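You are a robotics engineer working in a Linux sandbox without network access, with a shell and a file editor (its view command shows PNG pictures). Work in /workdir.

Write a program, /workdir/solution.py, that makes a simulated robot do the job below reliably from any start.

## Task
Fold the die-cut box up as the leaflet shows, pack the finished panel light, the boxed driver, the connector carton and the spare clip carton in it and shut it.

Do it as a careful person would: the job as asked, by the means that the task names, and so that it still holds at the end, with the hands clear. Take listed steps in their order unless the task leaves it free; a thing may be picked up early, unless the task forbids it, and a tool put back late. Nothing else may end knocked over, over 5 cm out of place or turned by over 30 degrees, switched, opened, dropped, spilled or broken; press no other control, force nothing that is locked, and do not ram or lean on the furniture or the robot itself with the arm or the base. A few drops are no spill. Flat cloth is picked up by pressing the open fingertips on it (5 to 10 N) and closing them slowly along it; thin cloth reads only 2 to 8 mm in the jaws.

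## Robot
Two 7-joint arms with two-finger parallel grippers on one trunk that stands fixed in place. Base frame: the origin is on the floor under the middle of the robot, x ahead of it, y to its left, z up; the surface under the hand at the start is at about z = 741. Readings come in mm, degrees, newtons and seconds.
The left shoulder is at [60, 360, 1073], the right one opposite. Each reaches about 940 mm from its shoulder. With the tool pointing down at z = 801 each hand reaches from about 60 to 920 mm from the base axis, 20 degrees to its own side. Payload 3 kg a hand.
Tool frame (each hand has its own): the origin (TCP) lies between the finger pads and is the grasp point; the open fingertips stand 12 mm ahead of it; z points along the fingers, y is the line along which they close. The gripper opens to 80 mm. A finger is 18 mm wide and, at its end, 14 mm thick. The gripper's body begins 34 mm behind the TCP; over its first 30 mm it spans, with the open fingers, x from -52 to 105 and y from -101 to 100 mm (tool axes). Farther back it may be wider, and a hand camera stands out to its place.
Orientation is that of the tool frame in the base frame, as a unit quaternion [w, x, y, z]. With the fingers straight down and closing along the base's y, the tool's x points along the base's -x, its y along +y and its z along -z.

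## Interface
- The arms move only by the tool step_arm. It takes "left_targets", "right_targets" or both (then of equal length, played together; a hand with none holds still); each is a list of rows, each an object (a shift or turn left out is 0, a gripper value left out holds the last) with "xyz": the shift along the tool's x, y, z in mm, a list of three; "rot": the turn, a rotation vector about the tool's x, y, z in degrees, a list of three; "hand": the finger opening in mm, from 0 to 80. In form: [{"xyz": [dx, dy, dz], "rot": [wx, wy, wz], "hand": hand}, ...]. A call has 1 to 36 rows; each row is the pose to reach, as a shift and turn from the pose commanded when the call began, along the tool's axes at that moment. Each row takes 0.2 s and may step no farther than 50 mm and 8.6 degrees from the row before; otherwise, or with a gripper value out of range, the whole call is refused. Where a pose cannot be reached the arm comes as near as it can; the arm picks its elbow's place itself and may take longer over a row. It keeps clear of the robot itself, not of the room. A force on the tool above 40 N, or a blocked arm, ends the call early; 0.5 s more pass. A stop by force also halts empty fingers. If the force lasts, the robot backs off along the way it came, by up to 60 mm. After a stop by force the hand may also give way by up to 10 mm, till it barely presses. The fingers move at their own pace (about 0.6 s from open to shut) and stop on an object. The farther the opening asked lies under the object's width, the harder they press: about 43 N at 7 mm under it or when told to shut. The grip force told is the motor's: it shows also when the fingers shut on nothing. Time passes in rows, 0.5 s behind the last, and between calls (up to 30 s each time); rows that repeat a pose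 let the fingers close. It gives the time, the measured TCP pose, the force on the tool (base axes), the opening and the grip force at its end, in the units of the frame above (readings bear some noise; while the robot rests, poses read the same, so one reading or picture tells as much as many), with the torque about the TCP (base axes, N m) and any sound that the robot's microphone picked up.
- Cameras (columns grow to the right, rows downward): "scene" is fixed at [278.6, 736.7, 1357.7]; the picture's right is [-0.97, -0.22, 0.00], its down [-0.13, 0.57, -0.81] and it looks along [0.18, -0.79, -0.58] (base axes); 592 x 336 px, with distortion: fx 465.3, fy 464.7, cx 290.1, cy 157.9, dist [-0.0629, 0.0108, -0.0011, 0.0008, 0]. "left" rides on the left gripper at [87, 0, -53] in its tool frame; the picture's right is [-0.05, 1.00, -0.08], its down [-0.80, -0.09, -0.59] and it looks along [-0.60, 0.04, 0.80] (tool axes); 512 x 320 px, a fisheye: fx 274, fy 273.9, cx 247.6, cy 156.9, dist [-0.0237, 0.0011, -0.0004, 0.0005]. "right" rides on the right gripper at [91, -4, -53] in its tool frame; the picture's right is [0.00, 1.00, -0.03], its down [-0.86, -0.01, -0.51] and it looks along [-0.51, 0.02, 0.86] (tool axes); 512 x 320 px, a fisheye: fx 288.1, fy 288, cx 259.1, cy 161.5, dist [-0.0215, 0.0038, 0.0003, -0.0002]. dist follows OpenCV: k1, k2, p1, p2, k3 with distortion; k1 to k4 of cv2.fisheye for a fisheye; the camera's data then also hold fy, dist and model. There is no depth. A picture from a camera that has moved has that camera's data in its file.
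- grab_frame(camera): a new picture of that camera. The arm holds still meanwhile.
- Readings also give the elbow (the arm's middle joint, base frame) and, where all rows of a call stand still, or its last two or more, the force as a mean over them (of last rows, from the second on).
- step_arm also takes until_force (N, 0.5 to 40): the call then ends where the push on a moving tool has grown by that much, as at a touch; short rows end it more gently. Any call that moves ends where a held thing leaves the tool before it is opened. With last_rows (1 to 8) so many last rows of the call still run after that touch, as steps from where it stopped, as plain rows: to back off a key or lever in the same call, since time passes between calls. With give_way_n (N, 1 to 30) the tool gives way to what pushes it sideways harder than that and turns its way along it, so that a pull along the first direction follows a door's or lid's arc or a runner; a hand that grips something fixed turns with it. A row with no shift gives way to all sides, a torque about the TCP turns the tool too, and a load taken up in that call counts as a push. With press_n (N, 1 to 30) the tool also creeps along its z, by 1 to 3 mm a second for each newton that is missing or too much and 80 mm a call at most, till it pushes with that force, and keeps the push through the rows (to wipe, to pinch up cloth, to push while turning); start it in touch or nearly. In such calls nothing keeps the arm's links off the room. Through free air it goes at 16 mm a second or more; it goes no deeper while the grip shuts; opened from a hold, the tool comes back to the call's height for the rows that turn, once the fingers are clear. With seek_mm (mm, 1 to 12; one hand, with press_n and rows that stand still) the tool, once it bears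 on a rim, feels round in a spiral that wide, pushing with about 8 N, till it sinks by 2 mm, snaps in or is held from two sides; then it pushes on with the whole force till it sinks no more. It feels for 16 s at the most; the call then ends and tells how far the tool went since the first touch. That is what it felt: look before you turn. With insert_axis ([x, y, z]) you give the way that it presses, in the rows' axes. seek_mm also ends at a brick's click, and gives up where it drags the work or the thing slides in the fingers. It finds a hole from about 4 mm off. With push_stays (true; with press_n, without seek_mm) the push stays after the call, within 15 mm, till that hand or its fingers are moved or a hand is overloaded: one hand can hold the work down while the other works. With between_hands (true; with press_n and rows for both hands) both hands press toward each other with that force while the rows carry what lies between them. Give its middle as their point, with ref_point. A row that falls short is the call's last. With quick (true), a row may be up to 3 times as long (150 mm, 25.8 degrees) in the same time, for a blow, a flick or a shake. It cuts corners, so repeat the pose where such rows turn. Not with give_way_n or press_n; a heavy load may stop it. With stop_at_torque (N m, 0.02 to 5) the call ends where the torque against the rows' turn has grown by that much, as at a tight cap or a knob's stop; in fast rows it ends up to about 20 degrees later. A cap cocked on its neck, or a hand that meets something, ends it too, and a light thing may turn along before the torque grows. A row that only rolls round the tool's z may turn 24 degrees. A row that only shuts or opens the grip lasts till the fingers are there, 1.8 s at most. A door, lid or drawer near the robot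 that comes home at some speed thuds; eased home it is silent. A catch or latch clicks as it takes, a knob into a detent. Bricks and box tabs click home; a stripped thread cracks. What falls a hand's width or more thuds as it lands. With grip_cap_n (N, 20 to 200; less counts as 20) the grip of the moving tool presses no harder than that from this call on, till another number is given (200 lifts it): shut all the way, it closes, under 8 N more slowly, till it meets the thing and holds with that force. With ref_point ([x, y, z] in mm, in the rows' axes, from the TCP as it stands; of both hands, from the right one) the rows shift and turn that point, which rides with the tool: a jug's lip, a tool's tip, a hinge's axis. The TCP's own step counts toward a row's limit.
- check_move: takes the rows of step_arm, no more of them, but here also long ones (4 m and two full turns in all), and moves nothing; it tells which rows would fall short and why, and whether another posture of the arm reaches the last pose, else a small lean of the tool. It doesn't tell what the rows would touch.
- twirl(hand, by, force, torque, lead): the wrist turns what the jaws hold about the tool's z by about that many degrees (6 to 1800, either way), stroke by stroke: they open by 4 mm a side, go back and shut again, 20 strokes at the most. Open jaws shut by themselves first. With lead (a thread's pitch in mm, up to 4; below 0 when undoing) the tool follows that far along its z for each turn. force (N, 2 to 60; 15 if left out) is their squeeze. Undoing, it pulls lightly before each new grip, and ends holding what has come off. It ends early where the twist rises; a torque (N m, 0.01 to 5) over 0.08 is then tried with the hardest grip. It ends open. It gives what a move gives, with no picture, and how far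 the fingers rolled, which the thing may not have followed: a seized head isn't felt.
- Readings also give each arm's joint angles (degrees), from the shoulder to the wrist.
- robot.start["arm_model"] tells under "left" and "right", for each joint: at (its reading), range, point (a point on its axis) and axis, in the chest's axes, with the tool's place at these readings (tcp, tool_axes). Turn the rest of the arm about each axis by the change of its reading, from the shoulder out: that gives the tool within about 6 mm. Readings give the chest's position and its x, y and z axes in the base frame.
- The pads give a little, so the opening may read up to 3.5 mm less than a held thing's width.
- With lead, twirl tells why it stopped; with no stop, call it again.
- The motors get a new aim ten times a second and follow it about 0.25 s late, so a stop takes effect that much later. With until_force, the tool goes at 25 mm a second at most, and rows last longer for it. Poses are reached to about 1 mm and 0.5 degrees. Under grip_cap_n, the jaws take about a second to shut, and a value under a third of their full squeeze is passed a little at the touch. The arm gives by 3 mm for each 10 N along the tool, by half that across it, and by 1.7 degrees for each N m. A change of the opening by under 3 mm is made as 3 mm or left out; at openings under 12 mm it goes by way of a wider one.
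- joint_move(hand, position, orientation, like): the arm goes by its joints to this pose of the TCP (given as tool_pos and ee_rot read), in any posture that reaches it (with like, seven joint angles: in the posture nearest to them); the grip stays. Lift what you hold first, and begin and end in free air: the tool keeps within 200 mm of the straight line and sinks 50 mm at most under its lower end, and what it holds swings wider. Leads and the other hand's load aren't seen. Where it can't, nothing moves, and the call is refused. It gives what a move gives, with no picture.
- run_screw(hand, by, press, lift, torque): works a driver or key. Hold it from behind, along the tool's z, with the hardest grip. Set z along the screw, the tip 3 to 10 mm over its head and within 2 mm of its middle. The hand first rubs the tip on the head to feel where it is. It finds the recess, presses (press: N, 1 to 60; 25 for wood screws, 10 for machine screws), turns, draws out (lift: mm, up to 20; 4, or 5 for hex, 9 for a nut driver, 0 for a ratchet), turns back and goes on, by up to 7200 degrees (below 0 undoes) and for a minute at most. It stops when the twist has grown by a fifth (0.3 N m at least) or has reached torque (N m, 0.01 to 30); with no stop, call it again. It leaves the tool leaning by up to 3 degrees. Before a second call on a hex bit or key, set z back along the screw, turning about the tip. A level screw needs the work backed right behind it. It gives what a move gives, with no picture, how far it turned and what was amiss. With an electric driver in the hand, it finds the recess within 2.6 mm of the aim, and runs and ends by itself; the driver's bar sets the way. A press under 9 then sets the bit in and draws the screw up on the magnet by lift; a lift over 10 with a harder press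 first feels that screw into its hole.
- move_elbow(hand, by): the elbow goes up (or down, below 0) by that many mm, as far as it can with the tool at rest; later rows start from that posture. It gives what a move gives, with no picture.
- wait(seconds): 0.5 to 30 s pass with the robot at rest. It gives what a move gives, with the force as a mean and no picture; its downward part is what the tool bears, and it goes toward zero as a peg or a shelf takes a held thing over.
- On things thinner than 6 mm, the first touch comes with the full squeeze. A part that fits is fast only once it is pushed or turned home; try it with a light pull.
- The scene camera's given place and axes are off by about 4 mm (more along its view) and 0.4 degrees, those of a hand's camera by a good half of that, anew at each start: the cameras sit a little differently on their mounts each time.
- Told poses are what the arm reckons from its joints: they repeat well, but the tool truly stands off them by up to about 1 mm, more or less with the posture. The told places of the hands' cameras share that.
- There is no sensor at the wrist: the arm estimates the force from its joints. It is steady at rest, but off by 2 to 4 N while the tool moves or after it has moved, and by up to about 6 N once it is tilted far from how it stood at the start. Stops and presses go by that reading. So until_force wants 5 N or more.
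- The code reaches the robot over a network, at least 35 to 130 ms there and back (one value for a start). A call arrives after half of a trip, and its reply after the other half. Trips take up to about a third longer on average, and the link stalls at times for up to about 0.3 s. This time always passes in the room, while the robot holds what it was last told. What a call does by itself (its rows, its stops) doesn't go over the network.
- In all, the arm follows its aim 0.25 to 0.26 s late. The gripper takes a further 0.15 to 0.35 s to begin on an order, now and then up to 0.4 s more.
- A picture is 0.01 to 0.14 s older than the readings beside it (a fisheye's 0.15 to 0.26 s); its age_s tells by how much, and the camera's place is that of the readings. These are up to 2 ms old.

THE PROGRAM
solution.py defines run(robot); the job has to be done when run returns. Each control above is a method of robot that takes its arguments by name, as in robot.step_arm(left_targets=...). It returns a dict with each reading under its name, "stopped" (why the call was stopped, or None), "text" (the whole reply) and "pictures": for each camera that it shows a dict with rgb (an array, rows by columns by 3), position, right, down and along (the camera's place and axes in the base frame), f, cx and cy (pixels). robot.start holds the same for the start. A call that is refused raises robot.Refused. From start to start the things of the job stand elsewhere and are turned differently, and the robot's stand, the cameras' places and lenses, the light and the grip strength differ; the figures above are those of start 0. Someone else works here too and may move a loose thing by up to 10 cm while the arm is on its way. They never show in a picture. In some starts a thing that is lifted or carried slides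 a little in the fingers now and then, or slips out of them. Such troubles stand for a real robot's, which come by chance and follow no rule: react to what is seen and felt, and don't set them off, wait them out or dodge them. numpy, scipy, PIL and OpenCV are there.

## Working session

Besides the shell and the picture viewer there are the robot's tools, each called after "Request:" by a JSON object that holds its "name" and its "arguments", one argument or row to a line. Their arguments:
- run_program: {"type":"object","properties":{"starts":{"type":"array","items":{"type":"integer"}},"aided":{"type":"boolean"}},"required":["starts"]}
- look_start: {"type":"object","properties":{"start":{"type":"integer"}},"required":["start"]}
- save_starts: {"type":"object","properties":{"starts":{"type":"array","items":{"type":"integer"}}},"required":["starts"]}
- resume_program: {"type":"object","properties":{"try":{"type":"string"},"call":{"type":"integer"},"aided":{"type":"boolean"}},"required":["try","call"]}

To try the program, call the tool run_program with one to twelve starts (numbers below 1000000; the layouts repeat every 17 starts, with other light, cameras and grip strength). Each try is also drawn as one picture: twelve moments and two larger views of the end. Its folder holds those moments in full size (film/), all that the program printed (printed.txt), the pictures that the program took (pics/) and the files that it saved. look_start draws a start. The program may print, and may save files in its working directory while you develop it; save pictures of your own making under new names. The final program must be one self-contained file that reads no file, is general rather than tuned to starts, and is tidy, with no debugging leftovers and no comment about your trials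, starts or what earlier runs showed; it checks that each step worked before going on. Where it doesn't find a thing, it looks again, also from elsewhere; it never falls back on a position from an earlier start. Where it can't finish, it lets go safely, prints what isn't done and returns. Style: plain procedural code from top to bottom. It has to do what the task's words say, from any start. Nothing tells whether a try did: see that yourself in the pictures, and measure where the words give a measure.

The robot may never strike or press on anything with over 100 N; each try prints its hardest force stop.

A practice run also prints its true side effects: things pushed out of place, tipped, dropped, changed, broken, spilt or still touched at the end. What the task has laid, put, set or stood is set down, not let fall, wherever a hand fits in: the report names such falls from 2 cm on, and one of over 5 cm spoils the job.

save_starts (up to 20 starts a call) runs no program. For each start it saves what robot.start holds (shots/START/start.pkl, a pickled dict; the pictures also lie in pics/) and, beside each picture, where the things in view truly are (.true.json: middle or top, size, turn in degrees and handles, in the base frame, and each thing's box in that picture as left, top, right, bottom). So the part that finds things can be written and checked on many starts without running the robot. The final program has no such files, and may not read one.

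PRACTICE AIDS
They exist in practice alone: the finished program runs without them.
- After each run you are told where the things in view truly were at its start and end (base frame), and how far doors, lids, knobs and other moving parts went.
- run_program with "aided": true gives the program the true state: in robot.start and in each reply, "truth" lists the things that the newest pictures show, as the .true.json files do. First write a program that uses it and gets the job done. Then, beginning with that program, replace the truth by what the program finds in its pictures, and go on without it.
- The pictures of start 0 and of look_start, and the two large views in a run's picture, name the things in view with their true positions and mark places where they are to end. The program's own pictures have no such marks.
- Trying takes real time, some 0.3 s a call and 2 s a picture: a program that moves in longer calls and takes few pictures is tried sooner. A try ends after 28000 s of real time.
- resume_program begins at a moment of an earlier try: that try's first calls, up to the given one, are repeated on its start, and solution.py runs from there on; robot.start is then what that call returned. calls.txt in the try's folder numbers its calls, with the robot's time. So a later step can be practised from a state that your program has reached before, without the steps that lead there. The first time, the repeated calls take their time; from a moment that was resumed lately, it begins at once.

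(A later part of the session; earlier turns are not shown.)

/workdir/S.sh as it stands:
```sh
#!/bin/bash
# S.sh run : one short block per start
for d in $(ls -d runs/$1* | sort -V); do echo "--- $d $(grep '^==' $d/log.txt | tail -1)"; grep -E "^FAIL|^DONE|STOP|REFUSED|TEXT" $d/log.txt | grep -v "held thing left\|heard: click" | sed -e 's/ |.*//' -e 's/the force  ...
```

Request:
{"name": "run_program", "arguments": {
  "starts": [17,19,20,22,26,27,28,29,30,33],
  "aided": true
}}

```text
start 17: the program ran to its end; ended at 1444 s after 743 calls; force stops 2, the hardest at 40 N; side effects: none; picture: runs/082_start17/film.png
truly, at the start (base frame, mm): die-cut box middle [552.0, 45.0, 751.0], turned 166.0 degrees; finished panel light middle [522.0, 340.0, 838.0], turned -4.0 degrees; die-cut box inside top [551.0, 43.0, 753.0], turned 166.0 degrees; boxed driver middle [542.0, -375.0, 761.0], turned 158.0 degrees; connector carton middle [326.0, -329.0, 760.0], turned 51.0 degrees; spare clip carton middle [408.0, -363.0, 760.0], turned -94.0 degrees; die-cut box front wall middle [581.0, 166.0, 751.0], turned to -0.0 degrees (shut 90.0, open 0.0); die-cut box wall top middle [588.0, 195.0, 751.0], turned to -0.0 degrees (shut 90.0, open 0.0); spring clip middle [594.0, 330.0, 838.0], turned to -0.0 degrees (shut 0.0, open 140.0); die-cut box inner wall middle [595.0, 223.0, 751.0], turned to -0.0 degrees (shut 90.0, open 0.0); die-cut box left front ear middle [723.0, 131.0, 751.0], turned to 0.0 degrees (shut 90.0, open 0.0); die-cut box lid flap middle [468.0, -303.0, 751.0], turned to 0.0 degrees (shut 90.0, open 0.0); die-cut box left side middle [694.0, 11.0, 751.0], turned to 0.0 degrees (shut 90.0, open 0.0); die-cut box lid middle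 [495.0, -192.0, 751.0], turned to 0.0 degrees (shut 90.0, open 0.0); die-cut box right lid wing middle [362.0, -163.0, 751.0], turned to 0.0 degrees (shut 90.0, open 0.0); die-cut box right front ear middle [439.0, 199.0, 751.0], turned to 0.0 degrees (shut 90.0, open 0.0)
truly, at the end (base frame, mm): die-cut box wall top middle [477.0, 105.0, 805.0], turned to 79.8 degrees (shut 90.0, open 0.0); die-cut box front wall middle [477.0, 108.0, 778.0], turned to 89.6 degrees (shut 90.0, open 0.0); die-cut box back wall middle [483.0, -89.0, 778.0], turned to 87.7 degrees (shut 90.0, open 0.0); die-cut box inner wall middle [478.0, 101.0, 779.0], turned to 99.3 degrees (shut 90.0, open 0.0); die-cut box lid flap middle [478.0, 96.0, 780.0], turned to 86.9 degrees (shut 90.0, open 0.0); die-cut box lid middle [480.0, 3.0, 803.0], turned to 92.9 degrees (shut 90.0, open 0.0); die-cut box left side middle [600.0, 13.0, 778.0], turned to 89.4 degrees (shut 90.0, open 0.0); die-cut box right lid wing middle [365.0, 3.0, 782.0], turned to 89.0 degrees (shut 90.0, open 0.0); die-cut box right side middle [361.0, 7.0, 778.0], turned to 90.3 degrees (shut 90.0, open 0.0); box leaflet middle [813.0, -107.0, 882.0], turned -98.0 degrees
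truly, parts that move: die-cut box front wall turns from 90 (shut) to 0 (open) degrees: -0 at the start, -0 to 91 on the way, 89.6 at the end; die-cut box wall top turns from 90 (shut) to 0 (open) degrees: -0 at the start, -0 to 96 on the way, 79.8 at the end; spring clip turns from 0 (shut) to 140 (open) degrees: -0 at the start, -0 to -0 on the way, -0 at the end; die-cut box inner wall turns from 90 (shut) to 0 (open) degrees: -0 at the start, -8.2 to 109.9 on the way, 99.3 at the end; die-cut box left front ear turns from 90 (shut) to 0 (open) degrees: 0 at the start, -22.4 to 168.2 on the way, 89.6 at the end; die-cut box lid flap turns from 90 (shut) to 0 (open) degrees: 0 at the start, -1.2 to 103 on the way, 86.9 at the end; die-cut box left side turns from 90 (shut) to 0 (open) degrees: 0 at the start, 0 to 145 on the way, 89.4 at the end; die-cut box lid turns from 90 (shut) to 0 (open) degrees: 0 at the start, -1.6 to 92.9 on the way, 92.9 at the end

start 19: the program ran to its end; ended at 1277 s after 653 calls; force stops 0; side effects: none; picture: runs/082_start19/film.png
truly, at the start (base frame, mm): die-cut box middle [450.0, 150.0, 741.0], turned -177.0 degrees; finished panel light middle [509.0, 491.0, 828.0], turned -3.0 degrees; die-cut box inside top [450.0, 148.0, 742.0], turned -177.0 degrees; boxed driver middle [590.0, -259.0, 750.0], turned 52.0 degrees; connector carton middle [410.0, -312.0, 749.0], turned -133.0 degrees; spare clip carton middle [743.0, -239.0, 749.0], turned 125.0 degrees; die-cut box left front ear middle [590.0, 280.0, 741.0], turned to 0.0 degrees (shut 90.0, open 0.0); die-cut box front wall middle [444.0, 274.0, 741.0], turned to -0.0 degrees (shut 90.0, open 0.0); die-cut box left lid wing middle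 [598.0, -90.0, 741.0], turned to 0.0 degrees (shut 90.0, open 0.0); spring clip middle [581.0, 481.0, 827.0], turned to -0.0 degrees (shut 0.0, open 140.0); die-cut box wall top middle [443.0, 304.0, 741.0], turned to -0.0 degrees (shut 90.0, open 0.0); die-cut box left side middle [596.0, 157.0, 741.0], turned to 0.0 degrees (shut 90.0, open 0.0); die-cut box inner wall middle [441.0, 333.0, 741.0], turned to -0.0 degrees (shut 90.0, open 0.0); spring clip middle [436.0, 490.0, 827.0], turned to -0.0 degrees (shut 0.0, open 140.0); die-cut box lid flap middle [467.0, -208.0, 741.0], turned to 0.0 degrees (shut 90.0, open 0.0); die-cut box lid middle [462.0, -93.0, 741.0], turned to 0.0 degrees (shut 90.0, open 0.0)
truly, at the end (base frame, mm): die-cut box wall top middle [466.0, 101.0, 794.0], turned to 79.9 degrees (shut 90.0, open 0.0); die-cut box front wall middle [466.0, 104.0, 767.0], turned to 89.6 degrees (shut 90.0, open 0.0); die-cut box lid flap middle [466.0, 92.0, 772.0], turned to 87.6 degrees (shut 90.0, open 0.0); die-cut box back wall middle [464.0, -93.0, 767.0], turned to 87.6 degrees (shut 90.0, open 0.0); die-cut box inner wall middle [466.0, 97.0, 769.0], turned to 99.2 degrees (shut 90.0, open 0.0); die-cut box lid middle [465.0, -1.0, 794.0], turned to 92.1 degrees (shut 90.0, open 0.0); die-cut box left side middle [585.0, 5.0, 767.0], turned to 89.2 degrees (shut 90.0, open 0.0); die-cut box right side middle [345.0, 7.0, 767.0], turned to 90.1 degrees (shut 90.0, open 0.0); box leaflet middle [832.0, 107.0, 872.0], turned -99.0 degrees
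truly, parts that move: die-cut box left front ear turns from 90 (shut) to 0 (open) degrees: 0 at the start, -23.6 to 168.2 on the way, 89.6 at the end; die-cut box front wall turns from 90 (shut) to 0 (open) degrees: -0 at the start, -0 to 91.1 on the way, 89.6 at the end; die-cut box left lid wing turns from 90 (shut) to 0 (open) degrees: 0 at the start, 0 to 166.5 on the way, 88.6 at the end; spring clip turns from 0 (shut) to 140 (open) degrees: -0 at the start, -0 to -0 on the way, -0 at the end; die-cut box wall top turns from 90 (shut) to 0 (open) degrees: -0 at the start, -0 to 97.7 on the way, 79.9 at the end; die-cut box left side turns from 90 (shut) to 0 (open) degrees: 0 at the start, 0 to 145.4 on the way, 89.2 at the end; die-cut box inner wall turns from 90 (shut) to 0 (open) degrees: -0 at the start, -8.3 to 109.8 on the way, 99.2 at the end; spring clip turns from 0 (shut) to 140 (open) degrees: -0 at the start, -0 to -0 on the way, -0 at the end

start 20: the program ran to its end; ended at 1353 s after 660 calls; force stops 0; side effects: none; picture: runs/082_start20/film.png
truly, at the start (base frame, mm): die-cut box middle [662.0, 85.0, 735.0], turned 171.0 degrees; finished panel light middle [669.0, 366.0, 822.0], turned 3.0 degrees; die-cut box inside top [661.0, 83.0, 737.0], turned 171.0 degrees; boxed driver middle [934.0, -260.0, 745.0], turned 78.0 degrees; connector carton middle [757.0, -503.0, 744.0], turned -8.0 degrees; spare clip carton middle [749.0, -401.0, 744.0], turned 81.0 degrees; spring clip middle [596.0, 357.0, 822.0], turned to -0.0 degrees (shut 0.0, open 140.0); die-cut box right front ear middle [536.0, 229.0, 735.0], turned to 0.0 degrees (shut 90.0, open 0.0); die-cut box right side middle [517.0, 107.0,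 735.0], turned to 0.0 degrees (shut 90.0, open 0.0); die-cut box front wall middle [681.0, 208.0, 735.0], turned to -0.0 degrees (shut 90.0, open 0.0); die-cut box wall top middle [685.0, 237.0, 735.0], turned to -0.0 degrees (shut 90.0, open 0.0); die-cut box inner wall middle [690.0, 266.0, 735.0], turned to -0.0 degrees (shut 90.0, open 0.0); die-cut box right back ear middle [498.0, -15.0, 735.0], turned to 0.0 degrees (shut 90.0, open 0.0); die-cut box back wall middle [643.0, -38.0, 735.0], turned to -0.0 degrees (shut 90.0, open 0.0); die-cut box left front ear middle [825.0, 185.0, 735.0], turned to 0.0 degrees (shut 90.0, open 0.0); die-cut box left side middle [806.0, 63.0, 735.0], turned to 0.0 degrees (shut 90.0, open 0.0)
truly, at the end (base frame, mm): die-cut box wall top middle [613.0, 106.0, 789.0], turned to 80.0 degrees (shut 90.0, open 0.0); die-cut box front wall middle [613.0, 109.0, 762.0], turned to 89.6 degrees (shut 90.0, open 0.0); die-cut box back wall middle [617.0, -87.0, 762.0], turned to 87.6 degrees (shut 90.0, open 0.0); die-cut box inner wall middle [613.0, 102.0, 763.0], turned to 99.1 degrees (shut 90.0, open 0.0); die-cut box lid flap middle [613.0, 98.0, 766.0], turned to 87.3 degrees (shut 90.0, open 0.0); die-cut box lid middle [615.0, 5.0, 788.0], turned to 92.4 degrees (shut 90.0, open 0.0); die-cut box left side middle [735.0, 14.0, 762.0], turned to 89.3 degrees (shut 90.0, open 0.0); die-cut box right lid wing middle [500.0, 6.0, 767.0], turned to 89.7 degrees (shut 90.0, open 0.0); die-cut box right side middle [495.0, 9.0, 762.0], turned to 90.0 degrees (shut 90.0, open 0.0); box leaflet middle [1020.0, 95.0, 866.0], turned -99.0 degrees
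truly, parts that move: spring clip turns from 0 (shut) to 140 (open) degrees: -0 at the start, -0 to -0 on the way, -0 at the end; die-cut box right front ear turns from 90 (shut) to 0 (open) degrees: 0 at the start, -23.9 to 168.7 on the way, 89.6 at the end; die-cut box right side turns from 90 (shut) to 0 (open) degrees: 0 at the start, 0 to 145.5 on the way, 90 at the end; die-cut box front wall turns from 90 (shut) to 0 (open) degrees: -0 at the start, -0 to 91 on the way, 89.6 at the end; die-cut box wall top turns from 90 (shut) to 0 (open) degrees: -0 at the start, -0 to 97.7 on the way, 80 at the end; die-cut box inner wall turns from 90 (shut) to 0 (open) degrees: -0 at the start, -7.9 to 109.7 on the way, 99.1 at the end; die-cut box right back ear turns from 90 (shut) to 0 (open) degrees: 0 at the start, -23.9 to 170.1 on the way, 89.5 at the end; die-cut box back wall turns from 90 (shut) to 0 (open) degrees: -0 at the start, -0.1 to 90.5 on the way, 87.6 at the end

start 22: the program ran to its end; ended at 1322 s after 684 calls; force stops 1, the hardest at 40 N; side effects: none; picture: runs/082_start22/film.png
truly, at the start (base frame, mm): die-cut box middle [608.0, -6.0, 734.0], turned 159.0 degrees; finished panel light middle [645.0, 289.0, 821.0], turned -7.0 degrees; die-cut box inside top [607.0, -8.0, 735.0], turned 159.0 degrees; boxed driver middle [607.0, -486.0, 743.0], turned 68.0 degrees; connector carton middle [671.0, -496.0, 742.0], turned -8.0 degrees; spare clip carton middle [459.0, -470.0, 742.0], turned 168.0 degrees; die-cut box right side middle [472.0, 47.0, 734.0], turned to 0.0 degrees (shut 90.0, open 0.0); die-cut box right front ear middle [517.0, 162.0, 734.0], turned to 0.0 degrees (shut 90.0, open 0.0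); die-cut box right back ear middle [427.0, -68.0, 734.0], turned to 0.0 degrees (shut 90.0, open 0.0); spring clip middle [572.0, 291.0, 821.0], turned to -0.0 degrees (shut 0.0, open 140.0); die-cut box lid flap middle [477.0, -339.0, 734.0], turned to 0.0 degrees (shut 90.0, open 0.0); die-cut box front wall middle [653.0, 110.0, 734.0], turned to -0.0 degrees (shut 90.0, open 0.0); die-cut box wall top middle [664.0, 138.0, 734.0], turned to -0.0 degrees (shut 90.0, open 0.0); die-cut box back wall middle [562.0, -122.0, 734.0], turned to -0.0 degrees (shut 90.0, open 0.0); die-cut box inner wall middle [674.0, 165.0, 734.0], turned to -0.0 degrees (shut 90.0, open 0.0); die-cut box left lid wing middle [644.0, -285.0, 734.0], turned to 0.0 degrees (shut 90.0, open 0.0)
truly, at the end (base frame, mm): die-cut box wall top middle [549.0, 95.0, 788.0], turned to 79.8 degrees (shut 90.0, open 0.0); die-cut box front wall middle [549.0, 98.0, 761.0], turned to 89.6 degrees (shut 90.0, open 0.0); die-cut box back wall middle [552.0, -99.0, 761.0], turned to 87.6 degrees (shut 90.0, open 0.0); die-cut box inner wall middle [549.0, 91.0, 762.0], turned to 99.3 degrees (shut 90.0, open 0.0); die-cut box lid flap middle [549.0, 86.0, 764.0], turned to 87.3 degrees (shut 90.0, open 0.0); die-cut box lid middle [550.0, -7.0, 787.0], turned to 92.4 degrees (shut 90.0, open 0.0); die-cut box left side middle [670.0, 2.0, 761.0], turned to 89.3 degrees (shut 90.0, open 0.0); die-cut box right side middle [431.0, -1.0, 761.0], turned to 90.1 degrees (shut 90.0, open 0.0); box leaflet middle [943.0, -35.0, 865.0], turned -106.0 degrees
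truly, parts that move: die-cut box right side turns from 90 (shut) to 0 (open) degrees: 0 at the start, -0.1 to 145.6 on the way, 90.1 at the end; die-cut box right front ear turns from 90 (shut) to 0 (open) degrees: 0 at the start, -23.8 to 168.2 on the way, 89.6 at the end; die-cut box right back ear turns from 90 (shut) to 0 (open) degrees: 0 at the start, -23.8 to 170.6 on the way, 89.5 at the end; spring clip turns from 0 (shut) to 140 (open) degrees: -0 at the start, -0 to -0 on the way, -0 at the end; die-cut box lid flap turns from 90 (shut) to 0 (open) degrees: 0 at the start, -0.9 to 103.2 on the way, 87.3 at the end; die-cut box front wall turns from 90 (shut) to 0 (open) degrees: -0 at the start, -0 to 90.6 on the way, 89.6 at the end; die-cut box wall top turns from 90 (shut) to 0 (open) degrees: -0 at the start, -0 to 97.4 on the way, 79.8 at the end; die-cut box back wall turns from 90 (shut) to 0 (open) degrees: -0 at the start, -0.2 to 90.5 on the way, 87.6 at the end

start 26: the program ran to its end; ended at 1372 s after 690 calls; force stops 1, the hardest at 40 N; side effects: none; picture: runs/082_start26/film.png
truly, at the start (base frame, mm): die-cut box middle [674.0, 55.0, 746.0], turned 176.0 degrees; finished panel light middle [609.0, 308.0, 833.0], turned 6.0 degrees; die-cut box inside top [674.0, 53.0, 748.0], turned 176.0 degrees; boxed driver middle [648.0, -501.0, 756.0], turned -114.0 degrees; connector carton middle [635.0, -372.0, 755.0], turned 168.0 degrees; spare clip carton middle [766.0, -399.0, 755.0], turned 137.0 degrees; spring clip middle [538.0, 295.0, 833.0], turned to -0.0 degrees (shut 0.0, open 140.0); die-cut box right front ear middle [536.0, 188.0, 746.0], turned to 0.0 degrees (shut 90.0, open 0.0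); die-cut box wall top middle [684.0, 209.0, 746.0], turned to -0.0 degrees (shut 90.0, open 0.0); die-cut box inner wall middle [686.0, 238.0, 746.0], turned to -0.0 degrees (shut 90.0, open 0.0); die-cut box front wall middle [682.0, 179.0, 746.0], turned to -0.0 degrees (shut 90.0, open 0.0); die-cut box right side middle [528.0, 64.0, 746.0], turned to 0.0 degrees (shut 90.0, open 0.0); die-cut box left front ear middle [828.0, 169.0, 746.0], turned to 0.0 degrees (shut 90.0, open 0.0); die-cut box left side middle [820.0, 46.0, 746.0], turned to 0.0 degrees (shut 90.0, open 0.0); die-cut box right back ear middle [521.0, -59.0, 746.0], turned to 0.0 degrees (shut 90.0, open 0.0); die-cut box back wall middle [666.0, -69.0, 746.0], turned to -0.0 degrees (shut 90.0, open 0.0)
truly, at the end (base frame, mm): die-cut box wall top middle [574.0, 103.0, 800.0], turned to 79.7 degrees (shut 90.0, open 0.0); die-cut box front wall middle [574.0, 107.0, 773.0], turned to 89.6 degrees (shut 90.0, open 0.0); die-cut box back wall middle [579.0, -90.0, 773.0], turned to 87.7 degrees (shut 90.0, open 0.0); die-cut box inner wall middle [574.0, 99.0, 774.0], turned to 99.4 degrees (shut 90.0, open 0.0); die-cut box lid flap middle [575.0, 95.0, 776.0], turned to 87.3 degrees (shut 90.0, open 0.0); die-cut box lid middle [577.0, 2.0, 799.0], turned to 92.5 degrees (shut 90.0, open 0.0); die-cut box left side middle [696.0, 11.0, 773.0], turned to 89.3 degrees (shut 90.0, open 0.0); die-cut box right side middle [457.0, 6.0, 773.0], turned to 90.0 degrees (shut 90.0, open 0.0); box leaflet middle [985.0, -93.0, 877.0], turned -81.0 degrees
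truly, parts that move: spring clip turns from 0 (shut) to 140 (open) degrees: -0 at the start, -0 to -0 on the way, -0 at the end; die-cut box right front ear turns from 90 (shut) to 0 (open) degrees: 0 at the start, -21.9 to 168.1 on the way, 89.6 at the end; die-cut box wall top turns from 90 (shut) to 0 (open) degrees: -0 at the start, -0 to 97.7 on the way, 79.7 at the end; die-cut box inner wall turns from 90 (shut) to 0 (open) degrees: -0 at the start, -8.8 to 109.5 on the way, 99.4 at the end; die-cut box front wall turns from 90 (shut) to 0 (open) degrees: -0 at the start, -0 to 90.9 on the way, 89.6 at the end; die-cut box right side turns from 90 (shut) to 0 (open) degrees: 0 at the start, 0 to 144.9 on the way, 90 at the end; die-cut box left front ear turns from 90 (shut) to 0 (open) degrees: 0 at the start, -18.9 to 168.7 on the way, 89.6 at the end; die-cut box left side turns from 90 (shut) to 0 (open) degrees: 0 at the start, 0 to 143.6 on the way, 89.3 at the end

start 27: the program ran to its end; ended at 1416 s after 688 calls; force stops 0; side effects: none; picture: runs/082_start27/film.png
truly, at the start (base frame, mm): die-cut box middle [535.0, 10.0, 736.0], turned -172.0 degrees; finished panel light middle [569.0, 374.0, 823.0], turned 2.0 degrees; die-cut box inside top [535.0, 8.0, 737.0], turned -172.0 degrees; boxed driver middle [778.0, -315.0, 745.0], turned 7.0 degrees; connector carton middle [528.0, -412.0, 744.0], turned 38.0 degrees; spare clip carton middle [664.0, -393.0, 744.0], turned 48.0 degrees; die-cut box right lid wing middle [433.0, -253.0, 736.0], turned to 0.0 degrees (shut 90.0, open 0.0); die-cut box lid middle [567.0, -231.0, 736.0], turned to 0.0 degrees (shut 90.0, open 0.0); die-cut box front wall middle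 [519.0, 133.0, 736.0], turned to -0.0 degrees (shut 90.0, open 0.0); die-cut box right back ear middle [406.0, -132.0, 736.0], turned to 0.0 degrees (shut 90.0, open 0.0); die-cut box left front ear middle [664.0, 152.0, 736.0], turned to -0.0 degrees (shut 90.0, open 0.0); die-cut box wall top middle [515.0, 163.0, 736.0], turned to -0.0 degrees (shut 90.0, open 0.0); die-cut box inner wall middle [511.0, 192.0, 736.0], turned to -0.0 degrees (shut 90.0, open 0.0); die-cut box back wall middle [551.0, -113.0, 736.0], turned to -0.0 degrees (shut 90.0, open 0.0); die-cut box left side middle [680.0, 29.0, 736.0], turned to 0.0 degrees (shut 90.0, open 0.0); die-cut box lid flap middle [582.0, -345.0, 736.0], turned to 0.0 degrees (shut 90.0, open 0.0)
truly, at the end (base frame, mm): die-cut box wall top middle [524.0, 102.0, 790.0], turned to 81.3 degrees (shut 90.0, open 0.0); die-cut box front wall middle [524.0, 106.0, 763.0], turned to 89.5 degrees (shut 90.0, open 0.0); die-cut box back wall middle [527.0, -91.0, 763.0], turned to 87.7 degrees (shut 90.0, open 0.0); die-cut box lid flap middle [525.0, 94.0, 768.0], turned to 87.8 degrees (shut 90.0, open 0.0); die-cut box inner wall middle [524.0, 99.0, 764.0], turned to 97.8 degrees (shut 90.0, open 0.0); die-cut box lid middle [526.0, 1.0, 789.0], turned to 91.9 degrees (shut 90.0, open 0.0); die-cut box left side middle [646.0, 9.0, 763.0], turned to 89.2 degrees (shut 90.0, open 0.0); die-cut box right lid wing middle [410.0, 3.0, 769.0], turned to 89.1 degrees (shut 90.0, open 0.0); die-cut box right side middle [406.0, 6.0, 763.0], turned to 90.1 degrees (shut 90.0, open 0.0); box leaflet middle [922.0, -31.0, 867.0], turned -85.0 degrees
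truly, parts that move: die-cut box right lid wing turns from 90 (shut) to 0 (open) degrees: 0 at the start, -0.5 to 165.3 on the way, 89.1 at the end; die-cut box lid turns from 90 (shut) to 0 (open) degrees: 0 at the start, -1.7 to 91.9 on the way, 91.9 at the end; die-cut box front wall turns from 90 (shut) to 0 (open) degrees: -0 at the start, -0 to 90.6 on the way, 89.5 at the end; die-cut box right back ear turns from 90 (shut) to 0 (open) degrees: 0 at the start, -20.9 to 168.7 on the way, 89.5 at the end; die-cut box left front ear turns from 90 (shut) to 0 (open) degrees: -0 at the start, -20.5 to 167.5 on the way, 89.6 at the end; die-cut box wall top turns from 90 (shut) to 0 (open) degrees: -0 at the start, -0 to 97.5 on the way, 81.3 at the end; die-cut box inner wall turns from 90 (shut) to 0 (open) degrees: -0 at the start, -8.3 to 109.1 on the way, 97.8 at the end; die-cut box back wall turns from 90 (shut) to 0 (open) degrees: -0 at the start, -0.1 to 90.5 on the way, 87.7 at the end

start 28: the program ran to its end; ended at 1404 s after 686 calls; force stops 0; side effects: none; picture: runs/082_start28/film.png
truly, at the start (base frame, mm): die-cut box middle [569.0, 15.0, 743.0], turned 142.0 degrees; finished panel light middle [577.0, 302.0, 830.0], turned -6.0 degrees; die-cut box inside top [568.0, 13.0, 745.0], turned 142.0 degrees; boxed driver middle [638.0, -348.0, 753.0], turned -177.0 degrees; connector carton middle [360.0, -449.0, 752.0], turned -175.0 degrees; spare clip carton middle [456.0, -406.0, 752.0], turned -8.0 degrees; die-cut box right back ear middle [378.0, 7.0, 743.0], turned to 0.0 degrees (shut 90.0, open 0.0); die-cut box left lid wing middle [524.0, -264.0, 743.0], turned to 0.0 degrees (shut 90.0, open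 0.0); die-cut box right side middle [454.0, 105.0, 743.0], turned to 0.0 degrees (shut 90.0, open 0.0); die-cut box back wall middle [492.0, -83.0, 743.0], turned to -0.0 degrees (shut 90.0, open 0.0); die-cut box lid flap middle [348.0, -267.0, 743.0], turned to 0.0 degrees (shut 90.0, open 0.0); die-cut box right lid wing middle [310.0, -96.0, 743.0], turned to 0.0 degrees (shut 90.0, open 0.0); spring clip middle [505.0, 305.0, 830.0], turned to -0.0 degrees (shut 0.0, open 140.0); die-cut box right front ear middle [530.0, 202.0, 743.0], turned to 0.0 degrees (shut 90.0, open 0.0); die-cut box lid middle [419.0, -177.0, 743.0], turned to 0.0 degrees (shut 90.0, open 0.0); die-cut box left back ear middle [608.0, -173.0, 743.0], turned to 0.0 degrees (shut 90.0, open 0.0)
truly, at the end (base frame, mm): die-cut box wall top middle [502.0, 102.0, 797.0], turned to 79.6 degrees (shut 90.0, open 0.0); die-cut box front wall middle [502.0, 106.0, 770.0], turned to 89.6 degrees (shut 90.0, open 0.0); die-cut box inner wall middle [502.0, 98.0, 772.0], turned to 99.5 degrees (shut 90.0, open 0.0); die-cut box back wall middle [507.0, -91.0, 770.0], turned to 87.7 degrees (shut 90.0, open 0.0); die-cut box lid flap middle [502.0, 94.0, 772.0], turned to 86.9 degrees (shut 90.0, open 0.0); die-cut box lid middle [505.0, 1.0, 795.0], turned to 92.9 degrees (shut 90.0, open 0.0); die-cut box left side middle [624.0, 11.0, 770.0], turned to 89.3 degrees (shut 90.0, open 0.0); die-cut box right lid wing middle [389.0, 1.0, 774.0], turned to 89.1 degrees (shut 90.0, open 0.0); die-cut box right side middle [385.0, 5.0, 770.0], turned to 90.0 degrees (shut 90.0, open 0.0); box leaflet middle [877.0, -215.0, 875.0], turned -97.0 degrees
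truly, parts that move: die-cut box right back ear turns from 90 (shut) to 0 (open) degrees: 0 at the start, -25.6 to 168.2 on the way, 89.5 at the end; die-cut box left lid wing turns from 90 (shut) to 0 (open) degrees: 0 at the start, 0 to 165.4 on the way, 88.8 at the end; die-cut box right side turns from 90 (shut) to 0 (open) degrees: 0 at the start, 0 to 146.2 on the way, 90 at the end; die-cut box back wall turns from 90 (shut) to 0 (open) degrees: -0 at the start, -0.3 to 90.5 on the way, 87.7 at the end; die-cut box lid flap turns from 90 (shut) to 0 (open) degrees: 0 at the start, -1.7 to 106 on the way, 86.9 at the end; die-cut box right lid wing turns from 90 (shut) to 0 (open) degrees: 0 at the start, -0.7 to 165.6 on the way, 89.1 at the end; spring clip turns from 0 (shut) to 140 (open) degrees: -0 at the start, -0 to -0 on the way, -0 at the end; die-cut box right front ear turns from 90 (shut) to 0 (open) degrees: 0 at the start, -25.6 to 168 on the way, 89.6 at the end

start 29: the program ran to its end; ended at 1363 s after 671 calls; force stops 2, the hardest at 42 N; side effects: none; picture: runs/082_start29/film.png
truly, at the start (base frame, mm): die-cut box middle [546.0, 13.0, 749.0], turned 170.0 degrees; finished panel light middle [522.0, 382.0, 836.0], turned 4.0 degrees; die-cut box inside top [545.0, 11.0, 750.0], turned 170.0 degrees; boxed driver middle [453.0, -428.0, 758.0], turned -17.0 degrees; connector carton middle [631.0, -510.0, 757.0], turned -179.0 degrees; spare clip carton middle [709.0, -329.0, 757.0], turned -95.0 degrees; die-cut box front wall middle [567.0, 135.0, 749.0], turned to -0.0 degrees (shut 90.0, open 0.0); die-cut box wall top middle [572.0, 165.0, 749.0], turned to -0.0 degrees (shut 90.0, open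 0.0); die-cut box inner wall middle [577.0, 194.0, 749.0], turned to -0.0 degrees (shut 90.0, open 0.0); die-cut box left front ear middle [710.0, 110.0, 749.0], turned to -0.0 degrees (shut 90.0, open 0.0); die-cut box lid flap middle [486.0, -340.0, 749.0], turned to 0.0 degrees (shut 90.0, open 0.0); die-cut box left side middle [690.0, -12.0, 749.0], turned to 0.0 degrees (shut 90.0, open 0.0); die-cut box lid middle [505.0, -227.0, 749.0], turned to 0.0 degrees (shut 90.0, open 0.0); spring clip middle [594.0, 381.0, 836.0], turned to -0.0 degrees (shut 0.0, open 140.0); die-cut box right lid wing middle [370.0, -208.0, 749.0], turned to 0.0 degrees (shut 90.0, open 0.0); die-cut box right front ear middle [423.0, 159.0, 749.0], turned to 0.0 degrees (shut 90.0, open 0.0)
truly, at the end (base frame, mm): die-cut box wall top middle [503.0, 101.0, 803.0], turned to 80.0 degrees (shut 90.0, open 0.0); die-cut box front wall middle [503.0, 104.0, 776.0], turned to 89.6 degrees (shut 90.0, open 0.0); die-cut box back wall middle [507.0, -93.0, 776.0], turned to 87.6 degrees (shut 90.0, open 0.0); die-cut box inner wall middle [503.0, 97.0, 777.0], turned to 99.1 degrees (shut 90.0, open 0.0); die-cut box lid flap middle [503.0, 92.0, 779.0], turned to 87.3 degrees (shut 90.0, open 0.0); die-cut box lid middle [505.0, -1.0, 802.0], turned to 92.5 degrees (shut 90.0, open 0.0); die-cut box left side middle [625.0, 9.0, 776.0], turned to 89.3 degrees (shut 90.0, open 0.0); die-cut box right lid wing middle [390.0, 0.0, 781.0], turned to 89.5 degrees (shut 90.0, open 0.0); die-cut box right side middle [385.0, 4.0, 776.0], turned to 89.6 degrees (shut 90.0, open 0.0); box leaflet middle [891.0, -66.0, 880.0], turned -84.0 degrees
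truly, parts that move: die-cut box front wall turns from 90 (shut) to 0 (open) degrees: -0 at the start, -0 to 90.6 on the way, 89.6 at the end; die-cut box wall top turns from 90 (shut) to 0 (open) degrees: -0 at the start, -0 to 96.3 on the way, 80 at the end; die-cut box inner wall turns from 90 (shut) to 0 (open) degrees: -0 at the start, -8.7 to 109.9 on the way, 99.1 at the end; die-cut box left front ear turns from 90 (shut) to 0 (open) degrees: -0 at the start, -20.9 to 167.6 on the way, 89.6 at the end; die-cut box lid flap turns from 90 (shut) to 0 (open) degrees: 0 at the start, -1 to 100.6 on the way, 87.3 at the end; die-cut box left side turns from 90 (shut) to 0 (open) degrees: 0 at the start, 0 to 144.4 on the way, 89.3 at the end; die-cut box lid turns from 90 (shut) to 0 (open) degrees: 0 at the start, -1.7 to 92.5 on the way, 92.5 at the end; spring clip turns from 0 (shut) to 140 (open) degrees: -0 at the start, -0 to -0 on the way, -0 at the end

start 30: the program ran to its end; ended at 955 s after 485 calls; force stops 0; side effects: pz box flap is still touched; picture: runs/082_start30/film.png
truly, at the start (base frame, mm): die-cut box middle [561.0, 4.0, 749.0], turned -178.0 degrees; finished panel light middle [555.0, 278.0, 836.0], turned 2.0 degrees; die-cut box inside top [561.0, 2.0, 751.0], turned -178.0 degrees; boxed driver middle [723.0, -574.0, 759.0], turned -124.0 degrees; connector carton middle [515.0, -452.0, 758.0], turned -122.0 degrees; spare clip carton middle [748.0, -425.0, 758.0], turned -171.0 degrees; die-cut box lid flap middle [572.0, -354.0, 749.0], turned to 0.0 degrees (shut 90.0, open 0.0); die-cut box right side middle [415.0, 0.0, 749.0], turned to 0.0 degrees (shut 90.0, open 0.0); die-cut box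 right front ear middle [411.0, 123.0, 749.0], turned to -0.0 degrees (shut 90.0, open 0.0); spring clip middle [483.0, 270.0, 836.0], turned to -0.0 degrees (shut 0.0, open 140.0); die-cut box lid middle [569.0, -239.0, 749.0], turned to 0.0 degrees (shut 90.0, open 0.0); die-cut box right lid wing middle [433.0, -247.0, 749.0], turned to 0.0 degrees (shut 90.0, open 0.0); die-cut box front wall middle [557.0, 128.0, 749.0], turned to -0.0 degrees (shut 90.0, open 0.0); die-cut box right back ear middle [419.0, -124.0, 749.0], turned to 0.0 degrees (shut 90.0, open 0.0); die-cut box left lid wing middle [705.0, -239.0, 749.0], turned to 0.0 degrees (shut 90.0, open 0.0); die-cut box wall top middle [556.0, 158.0, 749.0], turned to -0.0 degrees (shut 90.0, open 0.0)
truly, at the end (base frame, mm): die-cut box middle [511.0, -19.0, 749.0], turned -180.0 degrees; finished panel light middle [493.0, -145.0, 796.0], turned 162.0 degrees; die-cut box inside top [511.0, -21.0, 751.0], turned -180.0 degrees; boxed driver middle [723.0, -574.0, 759.0], turned -124.0 degrees; connector carton middle [504.0, -561.0, 758.0], turned -122.0 degrees; spare clip carton middle [748.0, -425.0, 758.0], turned -171.0 degrees; die-cut box lid flap middle [511.0, -356.0, 822.0], turned to 58.8 degrees (shut 90.0, open 0.0); die-cut box back wall middle [511.0, -143.0, 753.0], turned to 7.8 degrees (shut 90.0, open 0.0); die-cut box left back ear middle [605.0, -127.0, 776.0], turned to 62.9 degrees (shut 90.0, open 0.0); die-cut box left side middle [631.0, -19.0, 776.0], turned to 88.5 degrees (shut 90.0, open 0.0); die-cut box lid middle [511.0, -259.0, 779.0], turned to 6.1 degrees (shut 90.0, open 0.0); spring clip middle [556.0, -166.0, 766.0], turned to -0.0 degrees (shut 0.0, open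 140.0); die-cut box inner wall middle [511.0, 71.0, 777.0], turned to 99.0 degrees (shut 90.0, open 0.0); spring clip middle [426.0, -125.0, 815.0], turned to -0.0 degrees (shut 0.0, open 140.0); die-cut box wall top middle [511.0, 75.0, 803.0], turned to 80.1 degrees (shut 90.0, open 0.0); die-cut box right back ear middle [420.0, -121.0, 776.0], turned to 75.1 degrees (shut 90.0, open 0.0)
truly, parts that move: die-cut box lid flap turns from 90 (shut) to 0 (open) degrees: 0 at the start, -1.2 to 73.5 on the way, 58.8 at the end; die-cut box right side turns from 90 (shut) to 0 (open) degrees: 0 at the start, 0 to 145.1 on the way, 89.6 at the end; die-cut box right front ear turns from 90 (shut) to 0 (open) degrees: -0 at the start, -22.5 to 169.3 on the way, 89.6 at the end; spring clip turns from 0 (shut) to 140 (open) degrees: -0 at the start, -0 to -0 on the way, -0 at the end; die-cut box lid turns from 90 (shut) to 0 (open) degrees: 0 at the start, -1.6 to 10.3 on the way, 6.1 at the end; die-cut box right lid wing turns from 90 (shut) to 0 (open) degrees: 0 at the start, -0.1 to 165.7 on the way, 88.7 at the end; die-cut box front wall turns from 90 (shut) to 0 (open) degrees: -0 at the start, -0 to 91 on the way, 89.6 at the end; die-cut box right back ear turns from 90 (shut) to 0 (open) degrees: 0 at the start, -22.4 to 168.5 on the way, 75.1 at the end

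start 33: the program ran to its end; ended at 1331 s after 657 calls; force stops 0; side effects: none; picture: runs/082_start33/film.png
truly, at the start (base frame, mm): die-cut box middle [643.0, -86.0, 733.0], turned 162.0 degrees; finished panel light middle [682.0, 247.0, 820.0], turned -5.0 degrees; die-cut box inside top [643.0, -87.0, 734.0], turned 162.0 degrees; boxed driver middle [741.0, -622.0, 742.0], turned 58.0 degrees; connector carton middle [747.0, -483.0, 741.0], turned 112.0 degrees; spare clip carton middle [566.0, -576.0, 741.0], turned 108.0 degrees; die-cut box lid flap middle [532.0, -426.0, 733.0], turned to 0.0 degrees (shut 90.0, open 0.0); die-cut box lid middle [568.0, -317.0, 733.0], turned to 0.0 degrees (shut 90.0, open 0.0); die-cut box right lid wing middle [437.0, -278.0, 733.0], turned to 0.0 degrees (shut 90.0, open 0.0); die-cut box left lid wing middle [696.0, -363.0, 733.0], turned to 0.0 degrees (shut 90.0, open 0.0); die-cut box back wall middle [605.0, -204.0, 733.0], turned to -0.0 degrees (shut 90.0, open 0.0); die-cut box right back ear middle [466.0, -158.0, 733.0], turned to 0.0 degrees (shut 90.0, open 0.0); die-cut box left back ear middle [744.0, -249.0, 733.0], turned to 0.0 degrees (shut 90.0, open 0.0); die-cut box right side middle [505.0, -40.0, 733.0], turned to 0.0 degrees (shut 90.0, open 0.0); die-cut box right front ear middle [543.0, 77.0, 733.0], turned to 0.0 degrees (shut 90.0, open 0.0); spring clip middle [610.0, 248.0, 819.0], turned to -0.0 degrees (shut 0.0, open 140.0)
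truly, at the end (base frame, mm): die-cut box wall top middle [589.0, 47.0, 786.0], turned to 79.5 degrees (shut 90.0, open 0.0); die-cut box back wall middle [589.0, -146.0, 759.0], turned to 87.7 degrees (shut 90.0, open 0.0); die-cut box front wall middle [589.0, 50.0, 759.0], turned to 89.6 degrees (shut 90.0, open 0.0); die-cut box inner wall middle [589.0, 43.0, 761.0], turned to 99.6 degrees (shut 90.0, open 0.0); die-cut box lid flap middle [589.0, 39.0, 760.0], turned to 86.5 degrees (shut 90.0, open 0.0); die-cut box lid middle [589.0, -55.0, 784.0], turned to 93.3 degrees (shut 90.0, open 0.0); die-cut box left side middle [709.0, -48.0, 759.0], turned to 89.4 degrees (shut 90.0, open 0.0); die-cut box right lid wing middle [474.0, -51.0, 763.0], turned to 89.2 degrees (shut 90.0, open 0.0); die-cut box right side middle [470.0, -47.0, 759.0], turned to 90.1 degrees (shut 90.0, open 0.0); box leaflet middle [998.0, -122.0, 864.0], turned -97.0 degrees
truly, parts that move: die-cut box lid flap turns from 90 (shut) to 0 (open) degrees: 0 at the start, -1 to 102.7 on the way, 86.5 at the end; die-cut box lid turns from 90 (shut) to 0 (open) degrees: 0 at the start, -1.6 to 93.3 on the way, 93.3 at the end; die-cut box right lid wing turns from 90 (shut) to 0 (open) degrees: 0 at the start, -0.5 to 165.9 on the way, 89.2 at the end; die-cut box left lid wing turns from 90 (shut) to 0 (open) degrees: 0 at the start, 0 to 164.4 on the way, 88.4 at the end; die-cut box back wall turns from 90 (shut) to 0 (open) degrees: -0 at the start, -0.2 to 90.5 on the way, 87.7 at the end; die-cut box right back ear turns from 90 (shut) to 0 (open) degrees: 0 at the start, -23.9 to 167.8 on the way, 89.5 at the end; die-cut box left back ear turns from 90 (shut) to 0 (open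) degrees: 0 at the start, -19 to 169.2 on the way, 89.9 at the end; die-cut box right side turns from 90 (shut) to 0 (open) degrees: 0 at the start, -0.1 to 145.6 on the way, 90.1 at the end
```

```bash
cd /workdir && ./S.sh 082 4
```

```text
--- runs/082_start17 == #719 tuck_flap 114 t=1413 real=2051
 #37 set_aside r [-55.1 -598.1 20.1] e[-0 0 8] F[-1 -0 0] w29.1/18.8 o[0 -1 1] STOP in row 15 (right hand):  40 N 
 #218 lift_edge r [138.2 -11.3 15.5] e[7 -1 1] F[3 -1 0] w60.1/0.9 o[-1 1 4] STOP in row 2 (left hand):  40 N 
 #648 TEXT heard: thud
DONE
--- runs/082_start19 == #628 tuck_flap 114 t=1246 real=1926
DONE
--- runs/082_start20 == #637 tuck_flap 114 t=1322 real=1931
DONE
--- runs/082_start22 == #661 tuck_flap 114 t=1293 real=1914
 #534 slide_lam l [24.7 -46.3 51.7] e[-0 19 -3] F[-2 -0 2] w10.0/0.0 o[-1 1 0] STOP in row 11 (left hand):  40 N 
 #614 TEXT heard: thud
DONE
--- runs/082_start26 == #667 tuck_flap 114 t=1342 real=1976
 #562 slide_lam l [24.7 -40.8 51.1] e[-1 24 -4] F[1 1 2] w9.8/0.2 o[-0 3 -0] STOP in row 8 (left hand):  40 N 
DONE
--- runs/082_start27 == #665 tuck_flap 114 t=1385 real=2036
DONE
--- runs/082_start28 == #663 tuck_flap 114 t=1372 real=1986
DONE
--- runs/082_start29 == #646 tuck_flap 114 t=1329 real=1973
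 #362 lock_fron l [1.7 94.5 22.8] e[2 0 -4] F[-1 -1 0] w9.5/19.3 o[0 -0 0] STOP in row 9 (left hand):  42 N 
 #544 slide_lam l [21.0 -14.1 50.9] e[0 0 6] F[0 -0 1] w0.0/0.1 o[2 0 2] STOP in row 14 (left hand):  40 N 
DONE
--- runs/082_start30 == #473 lay_lamp t=921 real=1367
FAIL Stuck('the panel light was not felt') slide_lamp:1354 < pack_lamp:1364 < rest:1656
--- runs/082_start33 == #632 tuck_flap 114 t=1299 real=1932
DONE
```

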